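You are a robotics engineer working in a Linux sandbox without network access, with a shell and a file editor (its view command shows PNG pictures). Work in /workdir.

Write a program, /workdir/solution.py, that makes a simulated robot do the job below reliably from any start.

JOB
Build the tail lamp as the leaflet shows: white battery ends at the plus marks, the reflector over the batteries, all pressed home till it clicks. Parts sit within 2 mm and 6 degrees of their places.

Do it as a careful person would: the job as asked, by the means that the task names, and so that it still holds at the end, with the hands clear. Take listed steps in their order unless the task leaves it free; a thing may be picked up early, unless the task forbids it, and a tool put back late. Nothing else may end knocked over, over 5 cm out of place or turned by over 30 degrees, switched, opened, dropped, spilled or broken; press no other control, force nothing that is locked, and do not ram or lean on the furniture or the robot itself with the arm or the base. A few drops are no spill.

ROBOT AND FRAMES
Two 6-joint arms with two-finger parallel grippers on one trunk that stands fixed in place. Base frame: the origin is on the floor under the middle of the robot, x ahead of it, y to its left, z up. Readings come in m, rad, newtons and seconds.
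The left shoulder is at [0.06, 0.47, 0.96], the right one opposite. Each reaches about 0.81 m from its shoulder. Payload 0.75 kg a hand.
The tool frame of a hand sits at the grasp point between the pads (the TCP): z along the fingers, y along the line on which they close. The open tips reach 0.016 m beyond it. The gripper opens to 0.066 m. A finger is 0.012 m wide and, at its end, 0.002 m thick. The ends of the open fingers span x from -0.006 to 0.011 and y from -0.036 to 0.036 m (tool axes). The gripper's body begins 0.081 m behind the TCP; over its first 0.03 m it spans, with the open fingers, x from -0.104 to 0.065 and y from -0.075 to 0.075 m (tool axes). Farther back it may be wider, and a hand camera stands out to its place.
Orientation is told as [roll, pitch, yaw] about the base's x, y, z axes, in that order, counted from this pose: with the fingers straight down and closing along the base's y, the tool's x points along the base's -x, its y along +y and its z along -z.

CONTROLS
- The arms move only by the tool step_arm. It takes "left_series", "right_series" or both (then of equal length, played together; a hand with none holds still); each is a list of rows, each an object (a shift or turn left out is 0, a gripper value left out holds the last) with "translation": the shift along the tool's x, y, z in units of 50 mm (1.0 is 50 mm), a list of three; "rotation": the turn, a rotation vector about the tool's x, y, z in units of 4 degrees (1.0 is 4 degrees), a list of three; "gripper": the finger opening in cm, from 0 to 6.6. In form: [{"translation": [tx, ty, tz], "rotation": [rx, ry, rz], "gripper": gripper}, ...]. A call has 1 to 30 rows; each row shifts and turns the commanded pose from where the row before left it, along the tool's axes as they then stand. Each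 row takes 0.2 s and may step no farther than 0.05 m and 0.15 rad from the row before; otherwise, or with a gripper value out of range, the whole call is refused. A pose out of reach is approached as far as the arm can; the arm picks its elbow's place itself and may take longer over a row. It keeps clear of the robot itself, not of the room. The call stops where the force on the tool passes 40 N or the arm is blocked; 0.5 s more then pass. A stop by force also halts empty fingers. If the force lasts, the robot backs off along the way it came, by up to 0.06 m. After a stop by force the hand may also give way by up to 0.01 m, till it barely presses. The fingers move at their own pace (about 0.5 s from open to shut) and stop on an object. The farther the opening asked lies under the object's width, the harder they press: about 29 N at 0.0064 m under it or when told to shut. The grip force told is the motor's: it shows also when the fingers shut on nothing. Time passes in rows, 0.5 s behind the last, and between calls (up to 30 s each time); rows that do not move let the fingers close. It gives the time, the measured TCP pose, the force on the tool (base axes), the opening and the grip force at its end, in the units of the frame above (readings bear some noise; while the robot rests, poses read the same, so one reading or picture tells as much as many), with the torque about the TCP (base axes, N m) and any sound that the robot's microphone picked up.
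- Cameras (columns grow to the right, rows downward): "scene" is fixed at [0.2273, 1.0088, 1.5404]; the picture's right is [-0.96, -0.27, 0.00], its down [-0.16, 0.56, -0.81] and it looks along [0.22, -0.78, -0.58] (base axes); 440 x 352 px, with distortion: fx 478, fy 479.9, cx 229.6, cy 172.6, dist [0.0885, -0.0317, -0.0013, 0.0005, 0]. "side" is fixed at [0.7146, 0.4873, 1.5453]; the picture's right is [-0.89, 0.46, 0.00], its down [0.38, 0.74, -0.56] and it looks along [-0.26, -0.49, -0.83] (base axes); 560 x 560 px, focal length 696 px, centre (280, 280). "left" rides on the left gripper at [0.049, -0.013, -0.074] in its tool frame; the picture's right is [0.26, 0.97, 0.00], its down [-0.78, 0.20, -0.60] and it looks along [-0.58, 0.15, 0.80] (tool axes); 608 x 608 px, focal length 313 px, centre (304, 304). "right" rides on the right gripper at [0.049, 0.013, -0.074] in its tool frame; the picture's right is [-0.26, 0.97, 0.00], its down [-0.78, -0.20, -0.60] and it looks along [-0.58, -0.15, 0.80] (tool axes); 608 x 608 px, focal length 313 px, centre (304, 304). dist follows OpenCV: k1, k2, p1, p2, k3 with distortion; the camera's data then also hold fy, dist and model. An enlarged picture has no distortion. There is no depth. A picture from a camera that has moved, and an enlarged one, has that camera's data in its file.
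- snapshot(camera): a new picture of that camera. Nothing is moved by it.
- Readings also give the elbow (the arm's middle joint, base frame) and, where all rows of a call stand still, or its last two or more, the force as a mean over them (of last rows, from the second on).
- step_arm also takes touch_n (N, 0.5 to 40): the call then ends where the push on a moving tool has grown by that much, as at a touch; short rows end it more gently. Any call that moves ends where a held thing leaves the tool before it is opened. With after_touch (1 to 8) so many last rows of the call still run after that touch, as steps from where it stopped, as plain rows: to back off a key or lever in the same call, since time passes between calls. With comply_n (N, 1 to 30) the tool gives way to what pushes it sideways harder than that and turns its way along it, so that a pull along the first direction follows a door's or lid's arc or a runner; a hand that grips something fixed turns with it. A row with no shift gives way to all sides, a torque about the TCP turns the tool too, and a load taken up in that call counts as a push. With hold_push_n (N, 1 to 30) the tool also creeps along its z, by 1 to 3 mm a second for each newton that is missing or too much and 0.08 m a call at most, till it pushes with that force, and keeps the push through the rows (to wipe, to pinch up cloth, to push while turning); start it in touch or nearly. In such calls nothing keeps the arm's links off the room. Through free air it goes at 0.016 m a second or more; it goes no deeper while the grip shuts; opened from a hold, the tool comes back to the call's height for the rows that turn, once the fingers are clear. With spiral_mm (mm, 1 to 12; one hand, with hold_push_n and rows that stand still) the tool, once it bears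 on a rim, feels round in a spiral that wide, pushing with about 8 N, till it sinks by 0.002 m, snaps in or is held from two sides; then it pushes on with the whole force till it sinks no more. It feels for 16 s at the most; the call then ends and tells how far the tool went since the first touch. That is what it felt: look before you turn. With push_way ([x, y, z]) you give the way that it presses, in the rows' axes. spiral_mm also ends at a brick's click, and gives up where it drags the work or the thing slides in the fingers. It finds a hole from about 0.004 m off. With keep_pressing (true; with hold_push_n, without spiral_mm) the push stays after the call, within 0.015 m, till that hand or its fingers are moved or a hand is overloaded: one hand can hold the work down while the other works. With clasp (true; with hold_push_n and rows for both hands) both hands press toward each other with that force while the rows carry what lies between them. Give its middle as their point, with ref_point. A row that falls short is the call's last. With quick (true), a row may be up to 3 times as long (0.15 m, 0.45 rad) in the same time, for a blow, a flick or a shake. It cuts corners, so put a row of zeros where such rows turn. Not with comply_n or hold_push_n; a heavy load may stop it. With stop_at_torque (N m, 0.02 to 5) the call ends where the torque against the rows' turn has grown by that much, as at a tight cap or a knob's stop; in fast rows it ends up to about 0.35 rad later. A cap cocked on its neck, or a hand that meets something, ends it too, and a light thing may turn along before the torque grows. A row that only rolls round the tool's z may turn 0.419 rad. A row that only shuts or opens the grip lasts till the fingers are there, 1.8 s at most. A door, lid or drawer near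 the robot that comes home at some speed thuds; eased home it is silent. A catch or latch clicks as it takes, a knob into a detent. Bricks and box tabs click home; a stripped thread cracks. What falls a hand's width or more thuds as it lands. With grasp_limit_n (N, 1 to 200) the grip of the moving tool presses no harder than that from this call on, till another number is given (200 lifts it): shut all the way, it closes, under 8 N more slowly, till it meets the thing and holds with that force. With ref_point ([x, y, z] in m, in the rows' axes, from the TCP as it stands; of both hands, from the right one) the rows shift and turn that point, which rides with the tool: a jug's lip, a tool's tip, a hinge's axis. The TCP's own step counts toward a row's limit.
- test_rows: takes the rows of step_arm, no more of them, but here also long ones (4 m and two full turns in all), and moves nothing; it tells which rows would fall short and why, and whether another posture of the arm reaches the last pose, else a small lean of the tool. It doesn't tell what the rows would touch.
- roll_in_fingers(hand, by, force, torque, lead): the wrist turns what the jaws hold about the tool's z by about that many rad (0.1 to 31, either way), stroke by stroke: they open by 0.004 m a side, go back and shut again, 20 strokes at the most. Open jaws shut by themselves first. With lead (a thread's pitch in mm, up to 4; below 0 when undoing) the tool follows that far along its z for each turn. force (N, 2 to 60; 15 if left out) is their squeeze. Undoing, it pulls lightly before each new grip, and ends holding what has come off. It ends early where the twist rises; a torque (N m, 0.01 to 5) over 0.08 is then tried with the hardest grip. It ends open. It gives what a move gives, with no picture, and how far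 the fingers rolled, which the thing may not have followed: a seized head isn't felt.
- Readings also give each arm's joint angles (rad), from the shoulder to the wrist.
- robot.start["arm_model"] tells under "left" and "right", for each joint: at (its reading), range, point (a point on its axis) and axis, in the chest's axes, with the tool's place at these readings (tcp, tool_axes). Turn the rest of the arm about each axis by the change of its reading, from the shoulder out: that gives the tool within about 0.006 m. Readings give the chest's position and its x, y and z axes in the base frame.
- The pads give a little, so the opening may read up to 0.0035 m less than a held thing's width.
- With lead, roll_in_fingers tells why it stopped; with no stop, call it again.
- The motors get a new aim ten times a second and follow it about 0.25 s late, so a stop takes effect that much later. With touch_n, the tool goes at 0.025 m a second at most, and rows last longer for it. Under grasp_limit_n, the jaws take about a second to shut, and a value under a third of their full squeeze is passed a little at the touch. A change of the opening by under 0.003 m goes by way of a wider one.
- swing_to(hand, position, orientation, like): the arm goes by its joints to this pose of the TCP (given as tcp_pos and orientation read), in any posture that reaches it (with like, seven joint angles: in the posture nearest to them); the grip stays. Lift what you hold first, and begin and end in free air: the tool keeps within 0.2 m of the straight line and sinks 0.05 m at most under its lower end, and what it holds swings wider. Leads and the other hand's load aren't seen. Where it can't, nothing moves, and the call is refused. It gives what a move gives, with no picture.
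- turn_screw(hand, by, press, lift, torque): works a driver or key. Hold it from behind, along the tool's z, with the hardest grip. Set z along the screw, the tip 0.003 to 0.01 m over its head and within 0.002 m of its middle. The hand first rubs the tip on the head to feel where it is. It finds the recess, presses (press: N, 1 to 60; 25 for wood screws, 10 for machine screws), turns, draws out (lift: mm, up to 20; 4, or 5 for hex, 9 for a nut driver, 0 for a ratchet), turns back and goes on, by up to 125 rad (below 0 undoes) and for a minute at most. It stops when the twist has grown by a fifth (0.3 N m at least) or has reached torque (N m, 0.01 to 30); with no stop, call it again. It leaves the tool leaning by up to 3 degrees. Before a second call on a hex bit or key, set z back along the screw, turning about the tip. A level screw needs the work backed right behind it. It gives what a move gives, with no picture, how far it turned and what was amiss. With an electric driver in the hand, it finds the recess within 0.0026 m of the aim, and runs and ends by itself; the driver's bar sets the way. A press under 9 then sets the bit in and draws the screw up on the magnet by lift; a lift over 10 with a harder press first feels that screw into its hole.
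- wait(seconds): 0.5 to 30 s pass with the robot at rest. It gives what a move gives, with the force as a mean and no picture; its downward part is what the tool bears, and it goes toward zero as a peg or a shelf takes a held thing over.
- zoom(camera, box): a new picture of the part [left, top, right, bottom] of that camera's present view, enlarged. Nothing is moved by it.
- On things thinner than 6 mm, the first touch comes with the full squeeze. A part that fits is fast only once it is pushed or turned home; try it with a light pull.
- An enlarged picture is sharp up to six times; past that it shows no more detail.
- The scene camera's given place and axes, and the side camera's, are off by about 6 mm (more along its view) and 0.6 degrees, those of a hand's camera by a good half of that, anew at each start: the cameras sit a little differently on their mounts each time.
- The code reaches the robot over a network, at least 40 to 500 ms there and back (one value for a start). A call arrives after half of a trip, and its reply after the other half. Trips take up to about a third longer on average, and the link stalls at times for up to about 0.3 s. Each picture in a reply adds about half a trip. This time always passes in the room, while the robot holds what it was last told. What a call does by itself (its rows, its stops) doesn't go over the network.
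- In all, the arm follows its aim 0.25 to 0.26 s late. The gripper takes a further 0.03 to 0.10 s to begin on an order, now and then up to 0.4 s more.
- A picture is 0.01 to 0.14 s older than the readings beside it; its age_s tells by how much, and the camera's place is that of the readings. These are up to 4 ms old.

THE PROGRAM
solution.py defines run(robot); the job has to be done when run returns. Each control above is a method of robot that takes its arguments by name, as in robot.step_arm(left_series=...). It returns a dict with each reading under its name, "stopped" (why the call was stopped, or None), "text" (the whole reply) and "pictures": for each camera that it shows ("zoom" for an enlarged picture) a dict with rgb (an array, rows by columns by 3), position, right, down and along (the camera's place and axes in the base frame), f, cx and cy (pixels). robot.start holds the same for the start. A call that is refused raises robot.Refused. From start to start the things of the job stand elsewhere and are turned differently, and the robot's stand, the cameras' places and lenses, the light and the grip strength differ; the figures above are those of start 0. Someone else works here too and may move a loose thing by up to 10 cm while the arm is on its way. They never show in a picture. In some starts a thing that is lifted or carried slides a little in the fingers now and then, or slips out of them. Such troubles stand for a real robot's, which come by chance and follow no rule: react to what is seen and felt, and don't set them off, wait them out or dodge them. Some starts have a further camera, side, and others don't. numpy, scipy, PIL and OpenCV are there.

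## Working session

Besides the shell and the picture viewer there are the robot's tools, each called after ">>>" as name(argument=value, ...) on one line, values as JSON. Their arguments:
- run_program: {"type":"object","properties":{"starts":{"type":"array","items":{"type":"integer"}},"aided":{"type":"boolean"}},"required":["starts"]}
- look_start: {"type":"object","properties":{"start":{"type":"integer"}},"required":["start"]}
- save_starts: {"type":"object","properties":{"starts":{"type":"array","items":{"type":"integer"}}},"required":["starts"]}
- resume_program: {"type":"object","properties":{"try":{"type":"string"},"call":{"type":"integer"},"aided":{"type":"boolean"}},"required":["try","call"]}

Start 0 reads:
clock: 0.0
left_tcp_pos: [0.4001, 0.2787, 0.9775]
left_orientation: [0.01, 0.017, -0.002]
left_force: [0.1, 0.6, -0.9]
left_wrist_torque: [0.01, -0.01, 0.02]
left_width: 0.0658
left_grasp_force: 0.1
left_joint angles: [0.513, 0.147, 0.0, 1.662, 0.0, 1.353, 0.51]
left_elbow: [0.1522, 0.4197, 1.2506]
right_tcp_pos: [0.3343, -0.113, 0.9849]
right_orientation: [-0.018, 0.014, 0.005]
right_force: [-0.2, -0.4, -0.9]
right_wrist_torque: [0.01, 0.01, 0.01]
right_width: 0.0659
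right_grasp_force: 0.0
right_joint angles: [0.916, 0.344, 0.0, 1.354, 0.0, 1.468, 0.909]
right_elbow: [0.1553, -0.3453, 1.2226]
chest position: [0.0, -0.0, 0.9601]
chest axes: [[1.0, 0.0, 0.0], [0.0, 1.0, 0.0], [0.0, 0.0, 1.0]]
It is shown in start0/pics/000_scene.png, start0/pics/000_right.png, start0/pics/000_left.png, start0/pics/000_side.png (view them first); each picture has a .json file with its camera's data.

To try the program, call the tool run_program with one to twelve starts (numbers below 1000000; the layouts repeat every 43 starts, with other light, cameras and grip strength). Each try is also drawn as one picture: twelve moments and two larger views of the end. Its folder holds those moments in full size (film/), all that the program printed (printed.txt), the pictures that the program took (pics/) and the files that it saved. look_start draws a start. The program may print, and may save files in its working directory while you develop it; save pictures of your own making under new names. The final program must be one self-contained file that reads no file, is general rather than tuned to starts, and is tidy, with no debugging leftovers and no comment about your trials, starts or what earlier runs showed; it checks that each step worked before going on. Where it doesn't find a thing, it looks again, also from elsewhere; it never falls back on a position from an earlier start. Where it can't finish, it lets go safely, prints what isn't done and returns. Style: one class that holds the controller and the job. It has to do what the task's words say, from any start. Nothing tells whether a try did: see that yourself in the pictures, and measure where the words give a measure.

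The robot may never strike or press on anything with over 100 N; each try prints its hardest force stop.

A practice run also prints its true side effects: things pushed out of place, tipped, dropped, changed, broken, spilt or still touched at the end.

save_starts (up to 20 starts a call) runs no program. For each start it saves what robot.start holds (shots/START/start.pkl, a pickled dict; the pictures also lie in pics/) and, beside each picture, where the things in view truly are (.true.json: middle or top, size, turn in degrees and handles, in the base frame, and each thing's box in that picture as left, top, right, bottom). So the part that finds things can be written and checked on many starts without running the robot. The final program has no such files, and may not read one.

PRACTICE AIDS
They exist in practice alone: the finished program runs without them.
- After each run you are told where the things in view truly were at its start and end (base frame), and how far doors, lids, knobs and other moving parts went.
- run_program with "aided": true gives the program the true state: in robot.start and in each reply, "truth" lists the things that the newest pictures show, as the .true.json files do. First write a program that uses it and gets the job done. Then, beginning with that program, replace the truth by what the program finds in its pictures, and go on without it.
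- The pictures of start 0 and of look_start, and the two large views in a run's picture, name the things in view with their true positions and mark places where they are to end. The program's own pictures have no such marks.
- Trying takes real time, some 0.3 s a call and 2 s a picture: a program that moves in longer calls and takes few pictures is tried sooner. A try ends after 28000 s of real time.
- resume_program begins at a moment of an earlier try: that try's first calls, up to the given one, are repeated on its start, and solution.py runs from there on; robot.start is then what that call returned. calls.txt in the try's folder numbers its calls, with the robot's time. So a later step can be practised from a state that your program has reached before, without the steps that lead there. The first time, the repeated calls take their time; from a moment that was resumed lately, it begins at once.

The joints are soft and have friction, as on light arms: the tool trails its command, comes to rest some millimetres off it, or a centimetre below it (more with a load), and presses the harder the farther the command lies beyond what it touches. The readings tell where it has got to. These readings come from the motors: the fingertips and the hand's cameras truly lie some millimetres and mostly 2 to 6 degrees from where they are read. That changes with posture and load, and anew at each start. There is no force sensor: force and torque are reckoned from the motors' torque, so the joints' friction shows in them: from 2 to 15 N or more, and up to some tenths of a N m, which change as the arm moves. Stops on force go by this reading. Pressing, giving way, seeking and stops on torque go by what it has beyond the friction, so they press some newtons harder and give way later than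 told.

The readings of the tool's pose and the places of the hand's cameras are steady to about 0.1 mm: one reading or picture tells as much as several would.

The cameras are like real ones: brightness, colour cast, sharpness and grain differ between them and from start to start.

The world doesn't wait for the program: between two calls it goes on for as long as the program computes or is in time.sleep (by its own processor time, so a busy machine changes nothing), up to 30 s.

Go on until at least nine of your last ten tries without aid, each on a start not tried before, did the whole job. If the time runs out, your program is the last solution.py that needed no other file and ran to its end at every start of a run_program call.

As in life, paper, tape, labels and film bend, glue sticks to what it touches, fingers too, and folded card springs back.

```bash
cd /workdir; ls -laR . | head -50; cat start0/pics/*.json; nproc; free -g; python3 -V
```

```text
.:
total 16
drwxr-xr-x  4 agent agent 4096 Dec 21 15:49 .
drwxr-xr-x 22 root  root  4096 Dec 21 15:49 ..
drwxr-xr-x  2 agent agent 4096 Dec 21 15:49 pics
drwxr-xr-x  3 agent agent 4096 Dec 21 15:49 start0

./pics:
total 8
drwxr-xr-x 2 agent agent 4096 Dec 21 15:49 .
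drwxr-xr-x 4 agent agent 4096 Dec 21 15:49 ..

./start0:
total 12
drwxr-xr-x 3 agent agent 4096 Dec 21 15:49 .
drwxr-xr-x 4 agent agent 4096 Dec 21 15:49 ..
drwxr-xr-x 2 agent agent 4096 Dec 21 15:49 pics

./start0/pics:
total 1564
drwxr-xr-x 2 agent agent   4096 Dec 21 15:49 .
drwxr-xr-x 3 agent agent   4096 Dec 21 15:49 ..
-rw-r--r-- 1 agent agent    198 Jan  1  1970 000_left.json
-rw-r--r-- 1 agent agent 488050 Jan  1  1970 000_left.png
-rw-r--r-- 1 agent agent    201 Jan  1  1970 000_right.json
-rw-r--r-- 1 agent agent 424072 Jan  1  1970 000_right.png
-rw-r--r-- 1 agent agent    276 Jan  1  1970 000_scene.json
-rw-r--r-- 1 agent agent 230581 Jan  1  1970 000_scene.png
-rw-r--r-- 1 agent agent    197 Jan  1  1970 000_side.json
-rw-r--r-- 1 agent agent 425268 Jan  1  1970 000_side.png
{"position": [0.3525, 0.2648, 1.0513], "right": [-0.2528, 0.9674, 0.0152], "down": [0.7871, 0.1965, 0.5847], "along": [0.5626, 0.1598, -0.8111], "f": 313.3, "cx": 304.0, "cy": 304.0, "age_s": 0.018}{"position": [0.2866, -0.0989, 1.0602], "right": [0.2507, 0.9679, -0.0214], "down": [0.7858, -0.1905, 0.5884], "along": [0.5654, -0.1644, -0.8083], "f": 313.3, "cx": 304.0, "cy": 304.0, "age_s": 0.033}{"position": [0.2273, 1.0088, 1.5404], "right": [-0.9618, -0.2739, 0.0], "down": [-0.1589, 0.5578, -0.8146], "along": [0.2231, -0.7835, -0.58], "f": 478.0, "cx": 229.6, "cy": 172.6, "fy": 479.9, "dist": [0.0885, -0.0317, -0.0013, 0.0005, 0], "model": "radial", "age_s": 0.018}{"position": [0.7146, 0.4873, 1.5453], "right": [-0.8869, 0.462, 0.0], "down": [0.3842, 0.7374, -0.5556], "along": [-0.2567, -0.4927, -0.8315], "f": 695.9, "cx": 280.0, "cy": 280.0, "age_s": 0.022}2
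               total        used        free      shared  buff/cache   available
Mem:               3           0           3           0           0           3
Swap:              0           0           0
Python 3.13.15
```

View /workdir/start0/pics/000_scene.png

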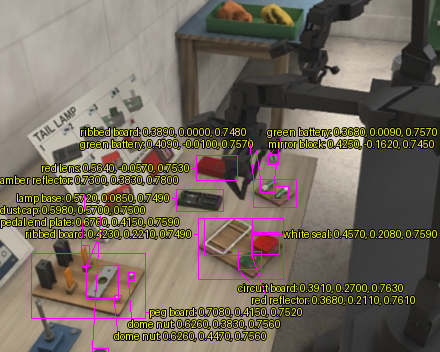

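View /workdir/start0/pics/000_side.png

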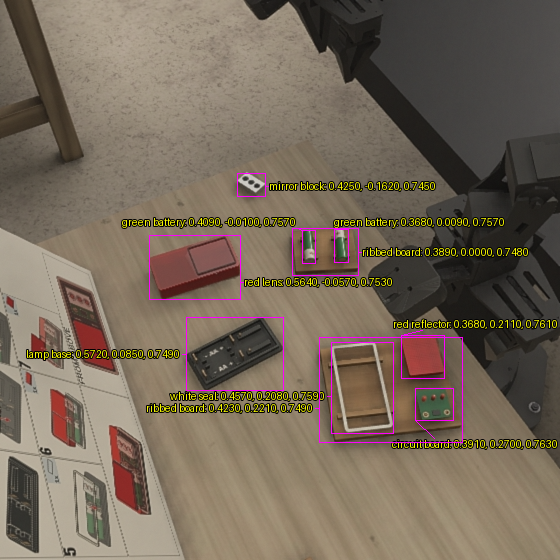

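View /workdir/start0/pics/000_right.png

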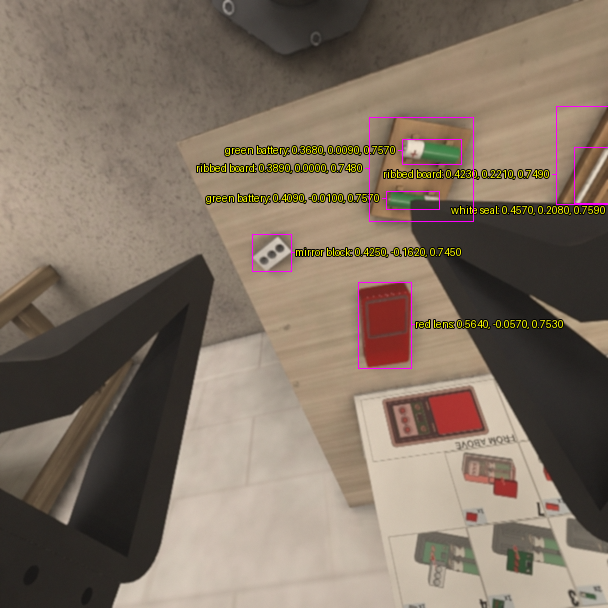

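View /workdir/start0/pics/000_left.png

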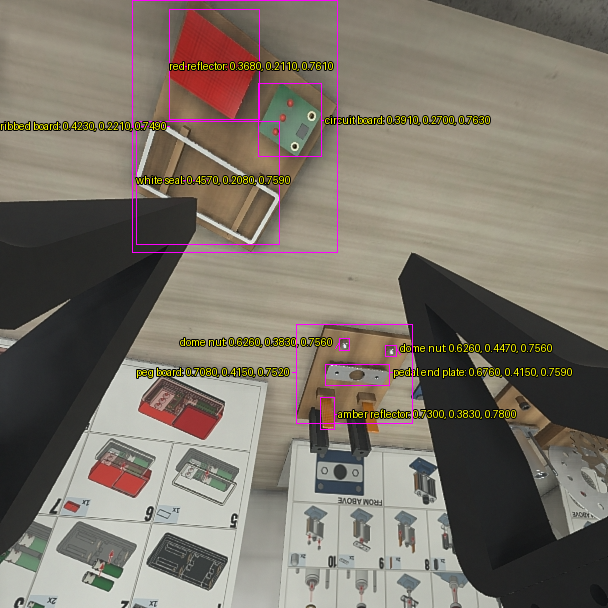

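>>> save_starts(starts=[0,1,2,3,4,5,6,7,8,9,10,11,12,13,14,15,16,17,18,19])

```text
shots/0: start.pkl, pics/000_scene.true.json, pics/000_right.true.json, pics/000_left.true.json, pics/000_side.true.json
shots/1: start.pkl, pics/000_scene.true.json, pics/000_right.true.json, pics/000_left.true.json, pics/000_side.true.json
shots/2: start.pkl, pics/000_scene.true.json, pics/000_right.true.json, pics/000_left.true.json, pics/000_side.true.json
shots/3: start.pkl, pics/000_scene.true.json, pics/000_right.true.json, pics/000_left.true.json, pics/000_side.true.json
shots/4: start.pkl, pics/000_scene.true.json, pics/000_right.true.json, pics/000_left.true.json, pics/000_side.true.json
shots/5: start.pkl, pics/000_scene.true.json, pics/000_right.true.json, pics/000_left.true.json, pics/000_side.true.json
shots/6: start.pkl, pics/000_scene.true.json, pics/000_right.true.json, pics/000_left.true.json, pics/000_side.true.json
shots/7: start.pkl, pics/000_scene.true.json, pics/000_right.true.json, pics/000_left.true.json, pics/000_side.true.json
shots/8: start.pkl, pics/000_scene.true.json, pics/000_right.true.json, pics/000_left.true.json, pics/000_side.true.json
shots/9: start.pkl, pics/000_scene.true.json, pics/000_right.true.json, pics/000_left.true.json, pics/000_side.true.json
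shots/10: start.pkl, pics/000_scene.true.json, pics/000_right.true.json, pics/000_left.true.json, pics/000_side.true.json
shots/11: start.pkl, pics/000_scene.true.json, pics/000_right.true.json, pics/000_left.true.json, pics/000_side.true.json
shots/12: start.pkl, pics/000_scene.true.json, pics/000_right.true.json, pics/000_left.true.json, pics/000_side.true.json
shots/13: start.pkl, pics/000_scene.true.json, pics/000_right.true.json, pics/000_left.true.json, pics/000_side.true.json
shots/14: start.pkl, pics/000_scene.true.json, pics/000_right.true.json, pics/000_left.true.json, pics/000_side.true.json
shots/15: start.pkl, pics/000_scene.true.json, pics/000_right.true.json, pics/000_left.true.json, pics/000_side.true.json
shots/16: start.pkl, pics/000_scene.true.json, pics/000_right.true.json, pics/000_left.true.json, pics/000_side.true.json
shots/17: start.pkl, pics/000_scene.true.json, pics/000_right.true.json, pics/000_left.true.json, pics/000_side.true.json
shots/18: start.pkl, pics/000_scene.true.json, pics/000_right.true.json, pics/000_left.true.json, pics/000_side.true.json
shots/19: start.pkl, pics/000_scene.true.json, pics/000_right.true.json, pics/000_left.true.json, pics/000_side.true.json
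```

>>> look_start(start=1)

```text
clock: 0.0
left_tcp_pos: [0.3306, 0.1259, 1.017]
left_orientation: [0.017, 0.014, -0.004]
left_force: [0.0, -1.3, 0.2]
left_wrist_torque: [-0.01, 0.01, -0.02]
left_width: 0.066
left_grasp_force: 0.1
left_joint angles: [0.904, 0.29, 0.0, 1.326, 0.0, 1.548, 0.901]
left_elbow: [0.1483, 0.3595, 1.2301]
right_tcp_pos: [0.2696, -0.1025, 1.073]
right_orientation: [-0.018, 0.012, 0.005]
right_force: [0.5, 0.0, 0.2]
right_wrist_torque: [-0.01, -0.02, 0.01]
right_width: 0.066
right_grasp_force: 0.0
right_joint angles: [1.051, 0.241, 0.0, 1.211, 0.002, 1.71, 1.045]
right_elbow: [0.1245, -0.3567, 1.2369]
chest position: [0.0, 0.0002, 0.9602]
chest axes: [[1.0, 0.0, 0.0], [0.0, 1.0, 0.0], [0.0, 0.0, 1.0]]
pictures: runs/002_start1/pics/000_scene.png, runs/002_start1/pics/000_right.png, runs/002_start1/pics/000_left.png, runs/002_start1/pics/000_side.png
```

```bash
cd /workdir; ls shots/0 shots/0/pics; python3 -c "
import pickle,json
s=pickle.load(open('shots/0/start.pkl','rb'))
for k,v in s.items():
    if k=='pictures':
        for c,p in v.items(): print(c,{a:(b.shape if a=='rgb' else b) for a,b in p.items()})
    else: print(k,':',v)
"; for f in shots/0/pics/*.true.json; do echo $f; cat $f; echo; done
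```

```text
shots/0:
pics
start.pkl

shots/0/pics:
000_left.json
000_left.png
000_left.true.json
000_right.json
000_right.png
000_right.true.json
000_scene.json
000_scene.png
000_scene.true.json
000_side.json
000_side.png
000_side.true.json
stopped : None
text : clock: 0.0
left_tcp_pos: [0.4001, 0.2787, 0.9775]
left_orientation: [0.01, 0.017, -0.002]
left_force: [0.1, 0.6, -0.9]
left_wrist_torque: [0.01, -0.01, 0.02]
left_width: 0.0658
left_grasp_force: 0.1
left_joint angles: [0.513, 0.147, 0.0, 1.662, 0.0, 1.353, 0.51]
left_elbow: [0.1522, 0.4197, 1.2506]
right_tcp_pos: [0.3343, -0.113, 0.9849]
right_orientation: [-0.018, 0.014, 0.005]
right_force: [-0.2, -0.4, -0.9]
right_wrist_torque: [0.01, 0.01, 0.01]
right_width: 0.0659
right_grasp_force: 0.0
right_joint angles: [0.916, 0.344, 0.0, 1.354, 0.0, 1.468, 0.909]
right_elbow: [0.1553, -0.3453, 1.2226]
chest position: [0.0, -0.0, 0.9601]
chest axes: [[1.0, 0.0, 0.0], [0.0, 1.0, 0.0], [0.0, 0.0, 1.0]]
clock : 0.0
left_tcp_pos : [0.4001, 0.2787, 0.9775]
left_orientation : [0.01, 0.017, -0.002]
left_force : [0.1, 0.6, -0.9]
left_wrist_torque : [0.01, -0.01, 0.02]
left_width : 0.0658
left_grasp_force : 0.1
left_joint angles : [0.513, 0.147, 0.0, 1.662, 0.0, 1.353, 0.51]
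left_elbow : [0.1522, 0.4197, 1.2506]
right_tcp_pos : [0.3343, -0.113, 0.9849]
right_orientation : [-0.018, 0.014, 0.005]
right_force : [-0.2, -0.4, -0.9]
right_wrist_torque : [0.01, 0.01, 0.01]
right_width : 0.0659
right_grasp_force : 0.0
right_joint angles : [0.916, 0.344, 0.0, 1.354, 0.0, 1.468, 0.909]
right_elbow : [0.1553, -0.3453, 1.2226]
chest position : [0.0, -0.0, 0.9601]
chest axes : [[1.0, 0.0, 0.0], [0.0, 1.0, 0.0], [0.0, 0.0, 1.0]]
scene {'position': array([0.2273, 1.0088, 1.5404]), 'right': array([-0.9618, -0.2739,  0.    ]), 'down': array([-0.1589,  0.5578, -0.8146]), 'along': array([ 0.2231, -0.7835, -0.58  ]), 'f': 478.0, 'cx': 229.6, 'cy': 172.6, 'fy': 479.9, 'dist': array([ 0.0885, -0.0317, -0.0013,  0.0005,  0.    ]), 'model': 'radial', 'age_s': 0.018, 'rgb': (352, 440, 3)}
right {'position': array([ 0.2866, -0.0989,  1.0602]), 'right': array([ 0.2507,  0.9679, -0.0214]), 'down': array([ 0.7858, -0.1905,  0.5884]), 'along': array([ 0.5654, -0.1644, -0.8083]), 'f': 313.3, 'cx': 304.0, 'cy': 304.0, 'age_s': 0.033, 'rgb': (608, 608, 3)}
left {'position': array([0.3525, 0.2648, 1.0513]), 'right': array([-0.2528,  0.9674,  0.0152]), 'down': array([0.7871, 0.1965, 0.5847]), 'along': array([ 0.5626,  0.1598, -0.8111]), 'f': 313.3, 'cx': 304.0, 'cy': 304.0, 'age_s': 0.018, 'rgb': (608, 608, 3)}
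side {'position': array([0.7146, 0.4873, 1.5453]), 'right': array([-0.8869,  0.462 ,  0.    ]), 'down': array([ 0.3842,  0.7374, -0.5556]), 'along': array([-0.2567, -0.4927, -0.8315]), 'f': 695.9, 'cx': 280.0, 'cy': 280.0, 'age_s': 0.022, 'rgb': (560, 560, 3)}
arm_model : {'left': {'at': [0.51313, 0.14731, 0.0, 1.66208, -0.0007, 1.35298, 0.51016], 'range': [[-3.05433, 3.05433], [-1.81514, 1.22173], [0.0, 0.0], [0.03491, 3.10669], [-3.05433, 3.05433], [-1.8326, 2.19911], [-3.05433, 3.05433]], 'point': [[0.06, 0.47, -0.048], [0.06, 0.47, 0.0], [0.06, 0.47, 0.0], [0.1497, 0.4195, 0.288], [0.319, 0.324, 0.2407], [0.4036, 0.2763, 0.2171], [0.4018, 0.2775, 0.1124]], 'axis': [[0.0, 0.0, -1.0], [0.491, 0.8712, 0.0], [0.0, 0.0, 0.0], [0.491, 0.8712, 0.0], [-0.8465, 0.4771, 0.2363], [0.4911, 0.8711, 0.0007], [0.0177, -0.0108, 0.9998]], 'slides': [False, False, False, False, False, False, False], 'tcp': [0.4002, 0.2785, 0.0174], 'tool_axes': [[-0.9999, 0.0023, 0.0169], [0.0025, 0.9999, 0.0107], [-0.0169, 0.0108, -0.9998]]}, 'right': {'at': [0.91577, 0.34348, 0.0, 1.3542, 0.00035, 1.4673, 0.90897], 'range': [[-3.05433, 3.05433], [-1.81514, 1.22173], [0.0, 0.0], [0.03491, 3.10669], [-3.05433, 3.05433], [-1.8326, 2.19911], [-3.05433, 3.05433]], 'point': [[0.06, -0.47, -0.0481], [0.06, -0.47, 0.0], [0.06, -0.47, 0.0], [0.1557, -0.3454, 0.2624], [0.2766, -0.1881, 0.2371], [0.337, -0.1094, 0.2244], [0.3355, -0.1114, 0.1197]], 'axis': [[0.0, 0.0, 1.0], [-0.793, 0.6092, 0.0], [0.0, 0.0, 0.0], [-0.793, 0.6092, 0.0], [0.6043, 0.7866, -0.1266], [-0.793, 0.6093, 0.0004], [-0.0146, -0.0183, -0.9997]], 'slides': [False, False, False, False, False, False, False], 'tcp': [0.3342, -0.1131, 0.0247], 'tool_axes': [[-0.9999, -0.0057, 0.0139], [-0.0059, 0.9998, -0.0183], [-0.0138, -0.0183, -0.9997]]}}
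shots/0/pics/000_left.true.json
{"time_s": 0.0, "things": [{"name": "lamp base", "centre": [0.572, 0.085, 0.749], "size": [0.116, 0.058, 0.018], "yaw": -177.0, "tilt": 0, "foot_top_z": [0.74, 0.758]}, {"name": "mirror block", "centre": [0.425, -0.162, 0.745], "size": [0.022, 0.037, 0.01], "yaw": -157.0, "tilt": 0, "foot_top_z": [0.74, 0.75]}, {"name": "white seal", "centre": [0.457, 0.208, 0.759], "size": [0.116, 0.058, 0.002], "yaw": -111.0, "tilt": 0, "foot_top_z": [0.758, 0.76], "box": [136, 121, 279, 244]}, {"name": "green battery", "centre": [0.368, 0.009, 0.757], "size": [0.05, 0.014, 0.014], "yaw": -114.0, "tilt": 5, "foot_top_z": [0.749, 0.765]}, {"name": "green battery", "centre": [0.409, -0.01, 0.757], "size": [0.05, 0.014, 0.014], "yaw": 66.0, "tilt": 5, "foot_top_z": [0.749, 0.765]}, {"name": "circuit board", "centre": [0.391, 0.27, 0.763], "size": [0.038, 0.038, 0.01], "yaw": -111.0, "tilt": 0, "foot_top_z": [0.758, 0.768], "box": [258, 83, 321, 156]}, {"name": "red lens", "centre": [0.564, -0.057, 0.753], "size": [0.116, 0.058, 0.026], "yaw": -6.0, "tilt": 0, "foot_top_z": [0.74, 0.766]}, {"name": "red reflector", "centre": [0.368, 0.211, 0.761], "size": [0.052, 0.044, 0.007], "yaw": -111.0, "tilt": 0, "foot_top_z": [0.758, 0.765], "box": [169, 9, 259, 119]}, {"name": "ribbed board", "centre": [0.423, 0.221, 0.749], "size": [0.124, 0.156, 0.018], "yaw": -111.0, "tilt": 0, "foot_top_z": [0.74, 0.758], "box": [132, 0, 337, 252]}, {"name": "ribbed board", "centre": [0.389, 0.0, 0.748], "size": [0.072, 0.088, 0.016], "yaw": -114.0, "tilt": 0, "foot_top_z": [0.74, 0.756]}, {"name": "dome nut", "centre": [0.626, 0.383, 0.756], "size": [0.011, 0.013, 0.013], "yaw": -90.0, "tilt": 0, "foot_top_z": [0.75, 0.763], "box": [339, 338, 349, 350]}, {"name": "dome nut", "centre":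 [0.626, 0.447, 0.756], "size": [0.011, 0.013, 0.013], "yaw": -90.0, "tilt": 0, "foot_top_z": [0.75, 0.763], "box": [385, 345, 396, 356]}, {"name": "pedal end plate", "centre": [0.676, 0.415, 0.759], "size": [0.086, 0.029, 0.002], "yaw": -90.0, "tilt": 0, "foot_top_z": [0.758, 0.76], "box": [325, 364, 389, 385]}, {"name": "amber reflector", "centre": [0.73, 0.383, 0.78], "size": [0.003, 0.016, 0.061], "yaw": 0.0, "tilt": 0, "foot_top_z": [0.75, 0.811], "box": [320, 397, 334, 429]}, {"name": "peg board", "centre": [0.708, 0.415, 0.752], "size": [0.124, 0.2, 0.024], "yaw": -90.0, "tilt": 0, "foot_top_z": [0.74, 0.764], "box": [296, 324, 412, 423]}, {"name": "dust cap", "centre": [0.598, 0.57, 0.75], "size": [0.025, 0.025, 0.02], "yaw": -90.0, "tilt": 0, "foot_top_z": [0.74, 0.76]}]}
shots/0/pics/000_right.true.json
{"time_s": 0.0, "things": [{"name": "lamp base", "centre": [0.572, 0.085, 0.749], "size": [0.116, 0.058, 0.018], "yaw": -177.0, "tilt": 0, "foot_top_z": [0.74, 0.758]}, {"name": "mirror block", "centre": [0.425, -0.162, 0.745], "size": [0.022, 0.037, 0.01], "yaw": -157.0, "tilt": 0, "foot_top_z": [0.74, 0.75], "box": [252, 234, 291, 271]}, {"name": "white seal", "centre": [0.457, 0.208, 0.759], "size": [0.116, 0.058, 0.002], "yaw": -111.0, "tilt": 0, "foot_top_z": [0.758, 0.76], "box": [574, 147, 608, 203]}, {"name": "green battery", "centre": [0.368, 0.009, 0.757], "size": [0.05, 0.014, 0.014], "yaw": -114.0, "tilt": 5, "foot_top_z": [0.749, 0.765], "box": [402, 139, 461, 164]}, {"name": "green battery", "centre": [0.409, -0.01, 0.757], "size": [0.05, 0.014, 0.014], "yaw": 66.0, "tilt": 5, "foot_top_z": [0.749, 0.765], "box": [386, 191, 439, 209]}, {"name": "circuit board", "centre": [0.391, 0.27, 0.763], "size": [0.038, 0.038, 0.01], "yaw": -111.0, "tilt": 0,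 "foot_top_z": [0.758, 0.768]}, {"name": "red lens", "centre": [0.564, -0.057, 0.753], "size": [0.116, 0.058, 0.026], "yaw": -6.0, "tilt": 0, "foot_top_z": [0.74, 0.766], "box": [358, 282, 411, 368]}, {"name": "red reflector", "centre": [0.368, 0.211, 0.761], "size": [0.052, 0.044, 0.007], "yaw": -111.0, "tilt": 0, "foot_top_z": [0.758, 0.765]}, {"name": "ribbed board", "centre": [0.423, 0.221, 0.749], "size": [0.124, 0.156, 0.018], "yaw": -111.0, "tilt": 0, "foot_top_z": [0.74, 0.758], "box": [556, 106, 608, 204]}, {"name": "ribbed board", "centre": [0.389, 0.0, 0.748], "size": [0.072, 0.088, 0.016], "yaw": -114.0, "tilt": 0, "foot_top_z": [0.74, 0.756], "box": [369, 117, 473, 221]}, {"name": "dome nut", "centre": [0.626, 0.383, 0.756], "size": [0.011, 0.013, 0.013], "yaw": -90.0, "tilt": 0, "foot_top_z": [0.75, 0.763]}, {"name": "dome nut", "centre": [0.626, 0.447, 0.756], "size": [0.011, 0.013, 0.013], "yaw": -90.0, "tilt": 0, "foot_top_z": [0.75, 0.763]}, {"name": "pedal end plate", "centre": [0.676, 0.415, 0.759], "size": [0.086, 0.029, 0.002], "yaw": -90.0, "tilt": 0, "foot_top_z": [0.758, 0.76]}, {"name": "amber reflector", "centre": [0.73, 0.383, 0.78], "size": [0.003, 0.016, 0.061], "yaw": 0.0, "tilt": 0, "foot_top_z": [0.75, 0.811]}, {"name": "peg board", "centre": [0.708, 0.415, 0.752], "size": [0.124, 0.2, 0.024], "yaw": -90.0, "tilt": 0, "foot_top_z": [0.74, 0.764]}, {"name": "dust cap", "centre": [0.598, 0.57, 0.75], "size": [0.025, 0.025, 0.02], "yaw": -90.0, "tilt": 0, "foot_top_z": [0.74, 0.76]}]}
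shots/0/pics/000_scene.true.json
{"time_s": 0.0, "things": [{"name": "lamp base", "centre": [0.572, 0.085, 0.749], "size": [0.116, 0.058, 0.018], "yaw": -177.0, "tilt": 0, "foot_top_z": [0.74, 0.758], "box": [176, 189, 223, 211]}, {"name": "mirror block", "centre": [0.425, -0.162, 0.745], "size": [0.022, 0.037, 0.01], "yaw": -157.0, "tilt": 0, "foot_top_z": [0.74, 0.75], "box": [268, 154, 278, 164]}, {"name": "white seal", "centre": [0.457, 0.208, 0.759], "size": [0.116, 0.058, 0.002], "yaw": -111.0, "tilt": 0, "foot_top_z": [0.758, 0.76], "box": [204, 218, 252, 255]}, {"name": "green battery", "centre": [0.368, 0.009, 0.757], "size": [0.05, 0.014, 0.014], "yaw": -114.0, "tilt": 5, "foot_top_z": [0.749, 0.765], "box": [273, 186, 288, 199]}, {"name": "green battery", "centre": [0.409, -0.01, 0.757], "size": [0.05, 0.014, 0.014], "yaw": 66.0, "tilt": 5, "foot_top_z": [0.749, 0.765], "box": [260, 179, 275, 192]}, {"name": "circuit board", "centre": [0.391, 0.27, 0.763], "size": [0.038, 0.038, 0.01], "yaw": -111.0, "tilt": 0, "foot_top_z": [0.758, 0.768], "box": [238, 251, 261, 269]}, {"name": "red lens", "centre": [0.564, -0.057, 0.753], "size": [0.116, 0.058, 0.026], "yaw": -6.0, "tilt": 0, "foot_top_z": [0.74, 0.766], "box": [196, 155, 237, 180]}, {"name": "red reflector", "centre": [0.368, 0.211, 0.761], "size": [0.052, 0.044, 0.007], "yaw": -111.0, "tilt": 0, "foot_top_z": [0.758, 0.765], "box": [251, 232, 279, 254]}, {"name": "ribbed board", "centre": [0.423, 0.221, 0.749], "size": [0.124, 0.156, 0.018], "yaw": -111.0, "tilt": 0, "foot_top_z": [0.74, 0.758], "box": [198, 218, 283, 279]}, {"name": "ribbed board", "centre": [0.389, 0.0, 0.748], "size": [0.072, 0.088, 0.016], "yaw": -114.0, "tilt": 0, "foot_top_z": [0.74, 0.756], "box": [253, 179, 296, 207]}, {"name": "dome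 nut", "centre": [0.626, 0.383, 0.756], "size": [0.011, 0.013, 0.013], "yaw": -90.0, "tilt": 0, "foot_top_z": [0.75, 0.763], "box": [128, 272, 134, 280]}, {"name": "dome nut", "centre": [0.626, 0.447, 0.756], "size": [0.011, 0.013, 0.013], "yaw": -90.0, "tilt": 0, "foot_top_z": [0.75, 0.763], "box": [114, 295, 121, 303]}, {"name": "pedal end plate", "centre": [0.676, 0.415, 0.759], "size": [0.086, 0.029, 0.002], "yaw": -90.0, "tilt": 0, "foot_top_z": [0.758, 0.76], "box": [86, 265, 118, 298]}, {"name": "amber reflector", "centre": [0.73, 0.383, 0.78], "size": [0.003, 0.016, 0.061], "yaw": 0.0, "tilt": 0, "foot_top_z": [0.75, 0.811], "box": [81, 245, 89, 266]}, {"name": "peg board", "centre": [0.708, 0.415, 0.752], "size": [0.124, 0.2, 0.024], "yaw": -90.0, "tilt": 0, "foot_top_z": [0.74, 0.764], "box": [31, 253, 145, 318]}, {"name": "dust cap", "centre": [0.598, 0.57, 0.75], "size": [0.025, 0.025, 0.02], "yaw": -90.0, "tilt": 0, "foot_top_z": [0.74, 0.76], "box": [92, 348, 108, 357]}]}
shots/0/pics/000_side.true.json
{"time_s": 0.0, "things": [{"name": "lamp base", "centre": [0.572, 0.085, 0.749], "size": [0.116, 0.058, 0.018], "yaw": -177.0, "tilt": 0, "foot_top_z": [0.74, 0.758], "box": [186, 317, 283, 390]}, {"name": "mirror block", "centre": [0.425, -0.162, 0.745], "size": [0.022, 0.037, 0.01], "yaw": -157.0, "tilt": 0, "foot_top_z": [0.74, 0.75], "box": [237, 173, 265, 196]}, {"name": "white seal", "centre": [0.457, 0.208, 0.759], "size": [0.116, 0.058, 0.002], "yaw": -111.0, "tilt": 0, "foot_top_z": [0.758, 0.76], "box": [331, 342, 393, 433]}, {"name": "green battery", "centre": [0.368, 0.009, 0.757], "size": [0.05, 0.014, 0.014], "yaw": -114.0, "tilt": 5, "foot_top_z": [0.749, 0.765], "box": [334, 229, 348, 262]}, {"name": "green battery", "centre": [0.409, -0.01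, 0.757], "size": [0.05, 0.014, 0.014], "yaw": 66.0, "tilt": 5, "foot_top_z": [0.749, 0.765], "box": [302, 230, 315, 263]}, {"name": "circuit board", "centre": [0.391, 0.27, 0.763], "size": [0.038, 0.038, 0.01], "yaw": -111.0, "tilt": 0, "foot_top_z": [0.758, 0.768], "box": [415, 388, 453, 420]}, {"name": "red lens", "centre": [0.564, -0.057, 0.753], "size": [0.116, 0.058, 0.026], "yaw": -6.0, "tilt": 0, "foot_top_z": [0.74, 0.766], "box": [149, 235, 240, 299]}, {"name": "red reflector", "centre": [0.368, 0.211, 0.761], "size": [0.052, 0.044, 0.007], "yaw": -111.0, "tilt": 0, "foot_top_z": [0.758, 0.765], "box": [401, 335, 444, 378]}, {"name": "ribbed board", "centre": [0.423, 0.221, 0.749], "size": [0.124, 0.156, 0.018], "yaw": -111.0, "tilt": 0, "foot_top_z": [0.74, 0.758], "box": [319, 337, 462, 442]}, {"name": "ribbed board", "centre": [0.389, 0.0, 0.748], "size": [0.072, 0.088, 0.016], "yaw": -114.0, "tilt": 0, "foot_top_z": [0.74, 0.756], "box": [292, 228, 358, 275]}, {"name": "dome nut", "centre": [0.626, 0.383, 0.756], "size": [0.011, 0.013, 0.013], "yaw": -90.0, "tilt": 0, "foot_top_z": [0.75, 0.763]}, {"name": "dome nut", "centre": [0.626, 0.447, 0.756], "size": [0.011, 0.013, 0.013], "yaw": -90.0, "tilt": 0, "foot_top_z": [0.75, 0.763]}, {"name": "pedal end plate", "centre": [0.676, 0.415, 0.759], "size": [0.086, 0.029, 0.002], "yaw": -90.0, "tilt": 0, "foot_top_z": [0.758, 0.76]}, {"name": "amber reflector", "centre": [0.73, 0.383, 0.78], "size": [0.003, 0.016, 0.061], "yaw": 0.0, "tilt": 0, "foot_top_z": [0.75, 0.811]}, {"name": "peg board", "centre": [0.708, 0.415, 0.752], "size": [0.124, 0.2, 0.024], "yaw": -90.0, "tilt": 0, "foot_top_z": [0.74, 0.764]}, {"name": "dust cap", "centre": [0.598, 0.57, 0.75], "size": [0.025, 0.025, 0.02], "yaw": -90.0, "tilt":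 0, "foot_top_z": [0.74, 0.76]}]}
```

```bash
cd /workdir; cat > lst.py <<'E'
import pickle,json,glob,sys
import numpy as np, cv2
for i in sorted(int(d.split('/')[1]) for d in glob.glob('shots/*')):
    s=pickle.load(open(f'shots/{i}/start.pkl','rb'))
    t=json.load(open(f'shots/{i}/pics/000_scene.true.json'))['things']
    print(i,list(s['pictures']),s['left_tcp_pos'],s['right_tcp_pos'],s['chest position'], 'scene',s['pictures']['scene']['position'],s['pictures']['scene']['rgb'].shape, s['pictures']['left']['rgb'].shape, s['pictures']['left']['f'])
    for x in t:
        print('    ',x['name'],x['centre'],x['size'],x['yaw'],x['tilt'],x['foot_top_z'])
E
python3 lst.py | head -130
```

```text
0 ['scene', 'right', 'left', 'side'] [0.4001, 0.2787, 0.9775] [0.3343, -0.113, 0.9849] [0.0, -0.0, 0.9601] scene [0.2273 1.0088 1.5404] (352, 440, 3) (608, 608, 3) 313.3
     lamp base [0.572, 0.085, 0.749] [0.116, 0.058, 0.018] -177.0 0 [0.74, 0.758]
     mirror block [0.425, -0.162, 0.745] [0.022, 0.037, 0.01] -157.0 0 [0.74, 0.75]
     white seal [0.457, 0.208, 0.759] [0.116, 0.058, 0.002] -111.0 0 [0.758, 0.76]
     green battery [0.368, 0.009, 0.757] [0.05, 0.014, 0.014] -114.0 5 [0.749, 0.765]
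     green battery [0.409, -0.01, 0.757] [0.05, 0.014, 0.014] 66.0 5 [0.749, 0.765]
     circuit board [0.391, 0.27, 0.763] [0.038, 0.038, 0.01] -111.0 0 [0.758, 0.768]
     red lens [0.564, -0.057, 0.753] [0.116, 0.058, 0.026] -6.0 0 [0.74, 0.766]
     red reflector [0.368, 0.211, 0.761] [0.052, 0.044, 0.007] -111.0 0 [0.758, 0.765]
     ribbed board [0.423, 0.221, 0.749] [0.124, 0.156, 0.018] -111.0 0 [0.74, 0.758]
     ribbed board [0.389, 0.0, 0.748] [0.072, 0.088, 0.016] -114.0 0 [0.74, 0.756]
     dome nut [0.626, 0.383, 0.756] [0.011, 0.013, 0.013] -90.0 0 [0.75, 0.763]
     dome nut [0.626, 0.447, 0.756] [0.011, 0.013, 0.013] -90.0 0 [0.75, 0.763]
     pedal end plate [0.676, 0.415, 0.759] [0.086, 0.029, 0.002] -90.0 0 [0.758, 0.76]
     amber reflector [0.73, 0.383, 0.78] [0.003, 0.016, 0.061] 0.0 0 [0.75, 0.811]
     peg board [0.708, 0.415, 0.752] [0.124, 0.2, 0.024] -90.0 0 [0.74, 0.764]
     dust cap [0.598, 0.57, 0.75] [0.025, 0.025, 0.02] -90.0 0 [0.74, 0.76]
1 ['scene', 'right', 'left', 'side'] [0.3306, 0.1259, 1.017] [0.2696, -0.1025, 1.073] [0.0, 0.0002, 0.9602] scene [0.2135 0.5594 1.5177] (352, 440, 3) (608, 608, 3) 313.3
     lamp base [0.445, 0.005, 0.749] [0.116, 0.058, 0.018] 179.0 0 [0.74, 0.758]
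     mirror block [0.604, 0.024, 0.745] [0.022, 0.037, 0.01] -86.0 0 [0.74, 0.75]
     white seal [0.529, 0.197, 0.759] [0.116, 0.058, 0.002] -64.0 0 [0.758, 0.76]
     green battery [0.286, -0.055, 0.757] [0.05, 0.014, 0.014] -91.0 5 [0.749, 0.765]
     green battery [0.331, -0.056, 0.757] [0.05, 0.014, 0.014] 89.0 5 [0.749, 0.765]
     circuit board [0.439, 0.19, 0.763] [0.038, 0.038, 0.01] -64.0 0 [0.758, 0.768]
     red lens [0.505, -0.169, 0.753] [0.116, 0.058, 0.026] 45.0 0 [0.74, 0.766]
     red reflector [0.468, 0.133, 0.761] [0.052, 0.044, 0.007] -64.0 0 [0.758, 0.765]
     ribbed board [0.497, 0.181, 0.749] [0.124, 0.156, 0.018] -64.0 0 [0.74, 0.758]
     ribbed board [0.309, -0.055, 0.748] [0.072, 0.088, 0.016] -91.0 0 [0.74, 0.756]
     dome nut [0.576, 0.333, 0.756] [0.011, 0.013, 0.013] -90.0 0 [0.75, 0.763]
     dome nut [0.576, 0.397, 0.756] [0.011, 0.013, 0.013] -90.0 0 [0.75, 0.763]
2 ['scene', 'right', 'left', 'side'] [0.4671, 0.369, 1.0256] [0.3386, -0.0981, 1.0175] [-0.0001, 0.0001, 0.96] scene [0.7535 0.4907 1.5186] (352, 440, 3) (608, 608, 3) 313.3
     lamp base [0.426, 0.121, 0.749] [0.116, 0.058, 0.018] -5.0 0 [0.74, 0.758]
     mirror block [0.273, -0.094, 0.745] [0.022, 0.037, 0.01] -164.0 0 [0.74, 0.75]
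     white seal [0.536, 0.246, 0.759] [0.116, 0.058, 0.002] -83.0 0 [0.758, 0.76]
     green battery [0.325, -0.006, 0.757] [0.05, 0.014, 0.014] -80.0 5 [0.749, 0.765]
     green battery [0.369, 0.001, 0.757] [0.05, 0.014, 0.014] 100.0 5 [0.749, 0.765]
     circuit board [0.448, 0.269, 0.763] [0.038, 0.038, 0.01] -83.0 0 [0.758, 0.768]
     red lens [0.452, 0.004, 0.753] [0.116, 0.058, 0.026] 81.0 0 [0.74, 0.766]
     red reflector [0.456, 0.206, 0.761] [0.052, 0.044, 0.007] -83.0 0 [0.758, 0.765]
     dome nut [0.526, 0.433, 0.756] [0.011, 0.013, 0.013] -90.0 0 [0.75, 0.763]
     ribbed board [0.347, -0.003, 0.748] [0.072, 0.088, 0.016] -80.0 0 [0.74, 0.756]
     amber reflector [0.63, 0.433, 0.78] [0.003, 0.016, 0.061] 0.0 0 [0.75, 0.811]
     pedal end plate [0.576, 0.465, 0.759] [0.086, 0.029, 0.002] -90.0 0 [0.758, 0.76]
     dome nut [0.526, 0.497, 0.756] [0.011, 0.013, 0.013] -90.0 0 [0.75, 0.763]
     ribbed board [0.5, 0.242, 0.749] [0.124, 0.156, 0.018] -83.0 0 [0.74, 0.758]
     amber reflector [0.63, 0.497, 0.78] [0.003, 0.016, 0.061] 0.0 0 [0.75, 0.811]
     peg board [0.608, 0.465, 0.752] [0.124, 0.2, 0.024] -90.0 0 [0.74, 0.764]
3 ['scene', 'right', 'left', 'side'] [0.3376, 0.1048, 1.0456] [0.4009, -0.2251, 0.9998] [-0.0001, -0.0, 0.96] scene [0.2333 0.5954 1.3414] (352, 440, 3) (608, 608, 3) 313.3
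     lamp base [0.514, -0.001, 0.749] [0.116, 0.058, 0.018] -126.0 0 [0.74, 0.758]
     mirror block [0.264, -0.202, 0.745] [0.022, 0.037, 0.01] -172.0 0 [0.74, 0.75]
     white seal [0.37, 0.046, 0.759] [0.116, 0.058, 0.002] -110.0 0 [0.758, 0.76]
     green battery [0.355, -0.23, 0.757] [0.05, 0.014, 0.014] -94.0 5 [0.749, 0.765]
     green battery [0.4, -0.233, 0.757] [0.05, 0.014, 0.014] 86.0 5 [0.749, 0.765]
     circuit board [0.302, 0.107, 0.763] [0.038, 0.038, 0.01] -110.0 0 [0.758, 0.768]
     red lens [0.494, -0.223, 0.753] [0.116, 0.058, 0.026] -108.0 0 [0.74, 0.766]
     red reflector [0.281, 0.046, 0.761] [0.052, 0.044, 0.007] -110.0 0 [0.758, 0.765]
     ribbed board [0.377, -0.231, 0.748] [0.072, 0.088, 0.016] -94.0 0 [0.74, 0.756]
     ribbed board [0.336, 0.058, 0.749] [0.124, 0.156, 0.018] -110.0 0 [0.74, 0.758]
     dome nut [0.526, 0.283, 0.756] [0.011, 0.013, 0.013] -90.0 0 [0.75, 0.763]
     leaflet [0.723, -0.023, 0.873] [0.42, 0.193, 0.265] -96.0 0 [0.74, 1.005]
     dome nut [0.526, 0.347, 0.756] [0.011, 0.013, 0.013] -90.0 0 [0.75, 0.763]
     pedal end plate [0.576, 0.315, 0.759] [0.086, 0.029, 0.002] -90.0 0 [0.758, 0.76]
     amber reflector [0.63, 0.283, 0.78] [0.003, 0.016, 0.061] 0.0 0 [0.75, 0.811]
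4 ['scene', 'right', 'left', 'side'] [0.3329, 0.1173, 0.9961] [0.315, -0.1614, 1.0516] [-0.0003, -0.0001, 0.9599] scene [ 0.253  -0.6191  1.3065] (352, 440, 3) (608, 608, 3) 313.3
     lamp base [0.404, 0.021, 0.749] [0.116, 0.058, 0.018] 13.0 0 [0.74, 0.758]
     mirror block [0.306, -0.015, 0.745] [0.022, 0.037, 0.01] -157.0 0 [0.74, 0.75]
     white seal [0.481, 0.189, 0.759] [0.116, 0.058, 0.002] -81.0 0 [0.758, 0.76]
     green battery [0.362, -0.166, 0.757] [0.05, 0.014, 0.014] -69.0 5 [0.749, 0.765]
     green battery [0.405, -0.15, 0.757] [0.05, 0.014, 0.014] 111.0 5 [0.749, 0.765]
     circuit board [0.393, 0.209, 0.763] [0.038, 0.038, 0.01] -81.0 0 [0.758, 0.768]
     red lens [0.557, -0.127, 0.753] [0.116, 0.058, 0.026] 171.0 0 [0.74, 0.766]
     red reflector [0.403, 0.146, 0.761] [0.052, 0.044, 0.007] -81.0 0 [0.758, 0.765]
     ribbed board [0.446, 0.183, 0.749] [0.124, 0.156, 0.018] -81.0 0 [0.74, 0.758]
     ribbed board [0.384, -0.158, 0.748] [0.072, 0.088, 0.016] -69.0 0 [0.74, 0.756]
     dome nut [0.576, 0.333, 0.756] [0.011, 0.013, 0.013] -90.0 0 [0.75, 0.763]
     dome nut [0.576, 0.397, 0.756] [0.011, 0.013, 0.013] -90.0 0 [0.75, 0.763]
     pedal end plate [0.626, 0.365, 0.759] [0.086, 0.029, 0.002] -90.0 0 [0.758, 0.76]
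5 ['scene', 'right', 'left', 'side'] [0.4121, 0.2517, 1.0326] [0.3304, -0.1225, 0.9827] [-0.0002, 0.0, 0.9601] scene [-0.0494  0.8693  2.1374] (352, 440, 3) (608, 608, 3) 313.3
     lamp base [0.593, 0.101, 0.749] [0.116, 0.058, 0.018] 90.0 0 [0.74, 0.758]
     mirror block [0.488, 0.115, 0.745] [0.022, 0.037, 0.01] 151.0 0 [0.74, 0.75]
     white seal [0.467, 0.224, 0.759] [0.116, 0.058, 0.002] -86.0 0 [0.758, 0.76]
     green battery [0.431, -0.133, 0.757] [0.05, 0.014, 0.014] -107.0 5 [0.749, 0.765]
     green battery [0.474, -0.147, 0.757] [0.05, 0.014, 0.014] 73.0 5 [0.749, 0.765]
     circuit board [0.381, 0.253, 0.763] [0.038, 0.038, 0.01] -86.0 0 [0.758, 0.768]
     red lens [0.592, -0.118, 0.753] [0.116, 0.058, 0.026] -83.0 0 [0.74, 0.766]
     red reflector [0.385, 0.189, 0.761] [0.052, 0.044, 0.007] -86.0 0 [0.758, 0.765]
     ribbed board [0.453, -0.14, 0.748] [0.072, 0.088, 0.016] -107.0 0 [0.74, 0.756]
     ribbed board [0.431, 0.222, 0.749] [0.124, 0.156, 0.018] -86.0 0 [0.74, 0.758]
     dome nut [0.626, 0.383, 0.756] [0.011, 0.013, 0.013] -90.0 0 [0.75, 0.763]
     dome nut [0.626, 0.447, 0.756] [0.011, 0.013, 0.013] -90.0 0 [0.75, 0.763]
     pedal end plate [0.676, 0.415, 0.759] [0.086, 0.029, 0.002] -90.0 0 [0.758, 0.76]
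     amber reflector [0.73, 0.383, 0.78] [0.003, 0.016, 0.061] 0.0 0 [0.75, 0.811]
     leaflet [0.784, 0.123, 0.873] [0.42, 0.193, 0.265] -93.0 0 [0.74, 1.005]
     peg board [0.708, 0.415, 0.752] [0.124, 0.2, 0.024] -90.0 0 [0.74, 0.764]
6 ['scene', 'right', 'left', 'side'] [0.3199, 0.1525, 1.0609] [0.3309, -0.1224, 1.0227] [-0.0001, 0.0, 0.96] scene [0.3706 0.5288 1.5647] (352, 440, 3) (608, 608, 3) 313.3
     lamp base [0.596, 0.017, 0.749] [0.116, 0.058, 0.018] 139.0 0 [0.74, 0.758]
     mirror block [0.406, 0.2, 0.745] [0.022, 0.037, 0.01] 171.0 0 [0.74, 0.75]
     white seal [0.575, 0.261, 0.759] [0.116, 0.058, 0.002] -57.0 0 [0.758, 0.76]
     green battery [0.379, -0.093, 0.757] [0.05, 0.014, 0.014] -111.0 5 [0.749, 0.765]
     green battery [0.421, -0.109, 0.757] [0.05, 0.014, 0.014] 69.0 5 [0.749, 0.765]
     circuit board [0.486, 0.244, 0.763] [0.038, 0.038, 0.01] -57.0 0 [0.758, 0.768]
     red lens [0.548, -0.129, 0.753] [0.116, 0.058, 0.026] -95.0 0 [0.74, 0.766]
     red reflector [0.521, 0.19, 0.761] [0.052, 0.044, 0.007] -57.0 0 [0.758, 0.765]
     ribbed board [0.4, -0.101, 0.748] [0.072, 0.088, 0.016] -111.0 0 [0.74, 0.756]
     ribbed board [0.545, 0.241, 0.749] [0.124, 0.156, 0.018] -57.0 0 [0.74, 0.758]
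7 ['scene', 'right', 'left', 'side'] [0.2626, 0.1235, 1.073] [0.277, -0.0807, 1.0773] [-0.0002, -0.0, 0.9599] scene [0.0623 0.7861 1.7348] (352, 440, 3) (608, 608, 3) 313.3
     lamp base [0.502, 0.04, 0.749] [0.116, 0.058, 0.018] -102.0 0 [0.74, 0.758]
     mirror block [0.299, 0.005, 0.745] [0.022, 0.037, 0.01] 159.0 0 [0.74, 0.75]
     white seal [0.51, 0.207, 0.759] [0.116, 0.058, 0.002] -94.0 0 [0.758, 0.76]
     green battery [0.285, -0.096, 0.757] [0.05, 0.014, 0.014] -114.0 5 [0.749, 0.765]
     green battery [0.326, -0.114, 0.757] [0.05, 0.014, 0.014] 66.0 5 [0.749, 0.765]
     circuit board [0.429, 0.247, 0.763] [0.038, 0.038, 0.01] -94.0 0 [0.758, 0.768]
     red lens [0.478, -0.113, 0.753] [0.116, 0.058, 0.026] -135.0 0 [0.74, 0.766]
     red reflector [0.424, 0.183, 0.761] [0.052, 0.044, 0.007] -94.0 0 [0.758, 0.765]
     ribbed board [0.305, -0.105, 0.748] [0.072, 0.088, 0.016] -114.0 0 [0.74, 0.756]
     ribbed board [0.474, 0.21, 0.749] [0.124, 0.156, 0.018] -94.0 0 [0.74, 0.758]
8 ['scene', 'right', 'left', 'side'] [0.3243, 0.1414, 1.0564] [0.3372, -0.1036, 1.033] [-0.0, 0.0001, 0.96] scene [ 0.1931 -0.5234  1.4177] (352, 440, 3) (608, 608, 3) 313.3
     lamp base [0.552, 0.091, 0.749] [0.116, 0.058, 0.018] 75.0 0 [0.74, 0.758]
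     mirror block [0.298, -0.123, 0.745] [0.022, 0.037, 0.01] 84.0 0 [0.74, 0.75]
     white seal [0.392, 0.126, 0.759] [0.116, 0.058, 0.002] -58.0 0 [0.758, 0.76]
     green battery [0.344, -0.041, 0.757] [0.05, 0.014, 0.014] -92.0 5 [0.749, 0.765]
     green battery [0.389, -0.042, 0.757] [0.05, 0.014, 0.014] 88.0 5 [0.749, 0.765]
     circuit board [0.302, 0.111, 0.763] [0.038, 0.038, 0.01] -58.0 0 [0.758, 0.768]
     red lens [0.543, -0.059, 0.753] [0.116, 0.058, 0.026] 40.0 0 [0.74, 0.766]
     red reflector [0.336, 0.056, 0.761] [0.052, 0.044, 0.007] -58.0 0 [0.758, 0.765]
     ribbed board [0.366, -0.041, 0.748] [0.072, 0.088, 0.016] -92.0 0 [0.74, 0.756]
     ribbed board [0.361, 0.107, 0.749] [0.124, 0.156, 0.018] -58.0 0 [0.74, 0.758]
9 ['scene', 'right', 'left', 'side'] [0.3467, 0.2343, 0.9885] [0.3374, -0.1029, 1.012] [-0.0002, -0.0001, 0.9601] scene [ 0.2235 -0.8045  1.608 ] (352, 440, 3) (608, 608, 3) 313.3
     lamp base [0.529, 0.061, 0.749] [0.116, 0.058, 0.018] 172.0 0 [0.74, 0.758]
     mirror block [0.296, 0.125, 0.745] [0.022, 0.037, 0.01] -143.0 0 [0.74, 0.75]Traceback (most recent call last):
  File "/workdir/lst.py", line 8, in <module>
    print('    ',x['name'],x['centre'],x['size'],x['yaw'],x['tilt'],x['foot_top_z'])
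    ~~~~~^^^^^^^^^^^^^^^^^^^^^^^^^^^^^^^^^^^^^^^^^^^^^^^^^^^^^^^^^^^^^^^^^^^^^^^^^^^
BrokenPipeError: [Errno 32] Broken pipe
```

```bash
cd /workdir; mkdir -p v; python3 -c "
import pickle,cv2,numpy as np
for k in range(2):
  ims=[]
  for i in range(k*10,k*10+10):
    s=pickle.load(open(f'shots/{i}/start.pkl','rb'))
    im=cv2.resize(s['pictures']['scene']['rgb'],(440,352))
    cv2.putText(im,str(i),(5,20),0,0.7,(255,255,0),2)
    ims.append(im)
  ims+= [ims[0]*0]*2
  g=np.vstack([np.hstack(ims[j*4:j*4+4]) for j in range(3)])
  cv2.imwrite(f'v/scenes{k}.png',g[...,::-1])
"
```

```text
(no output)
```

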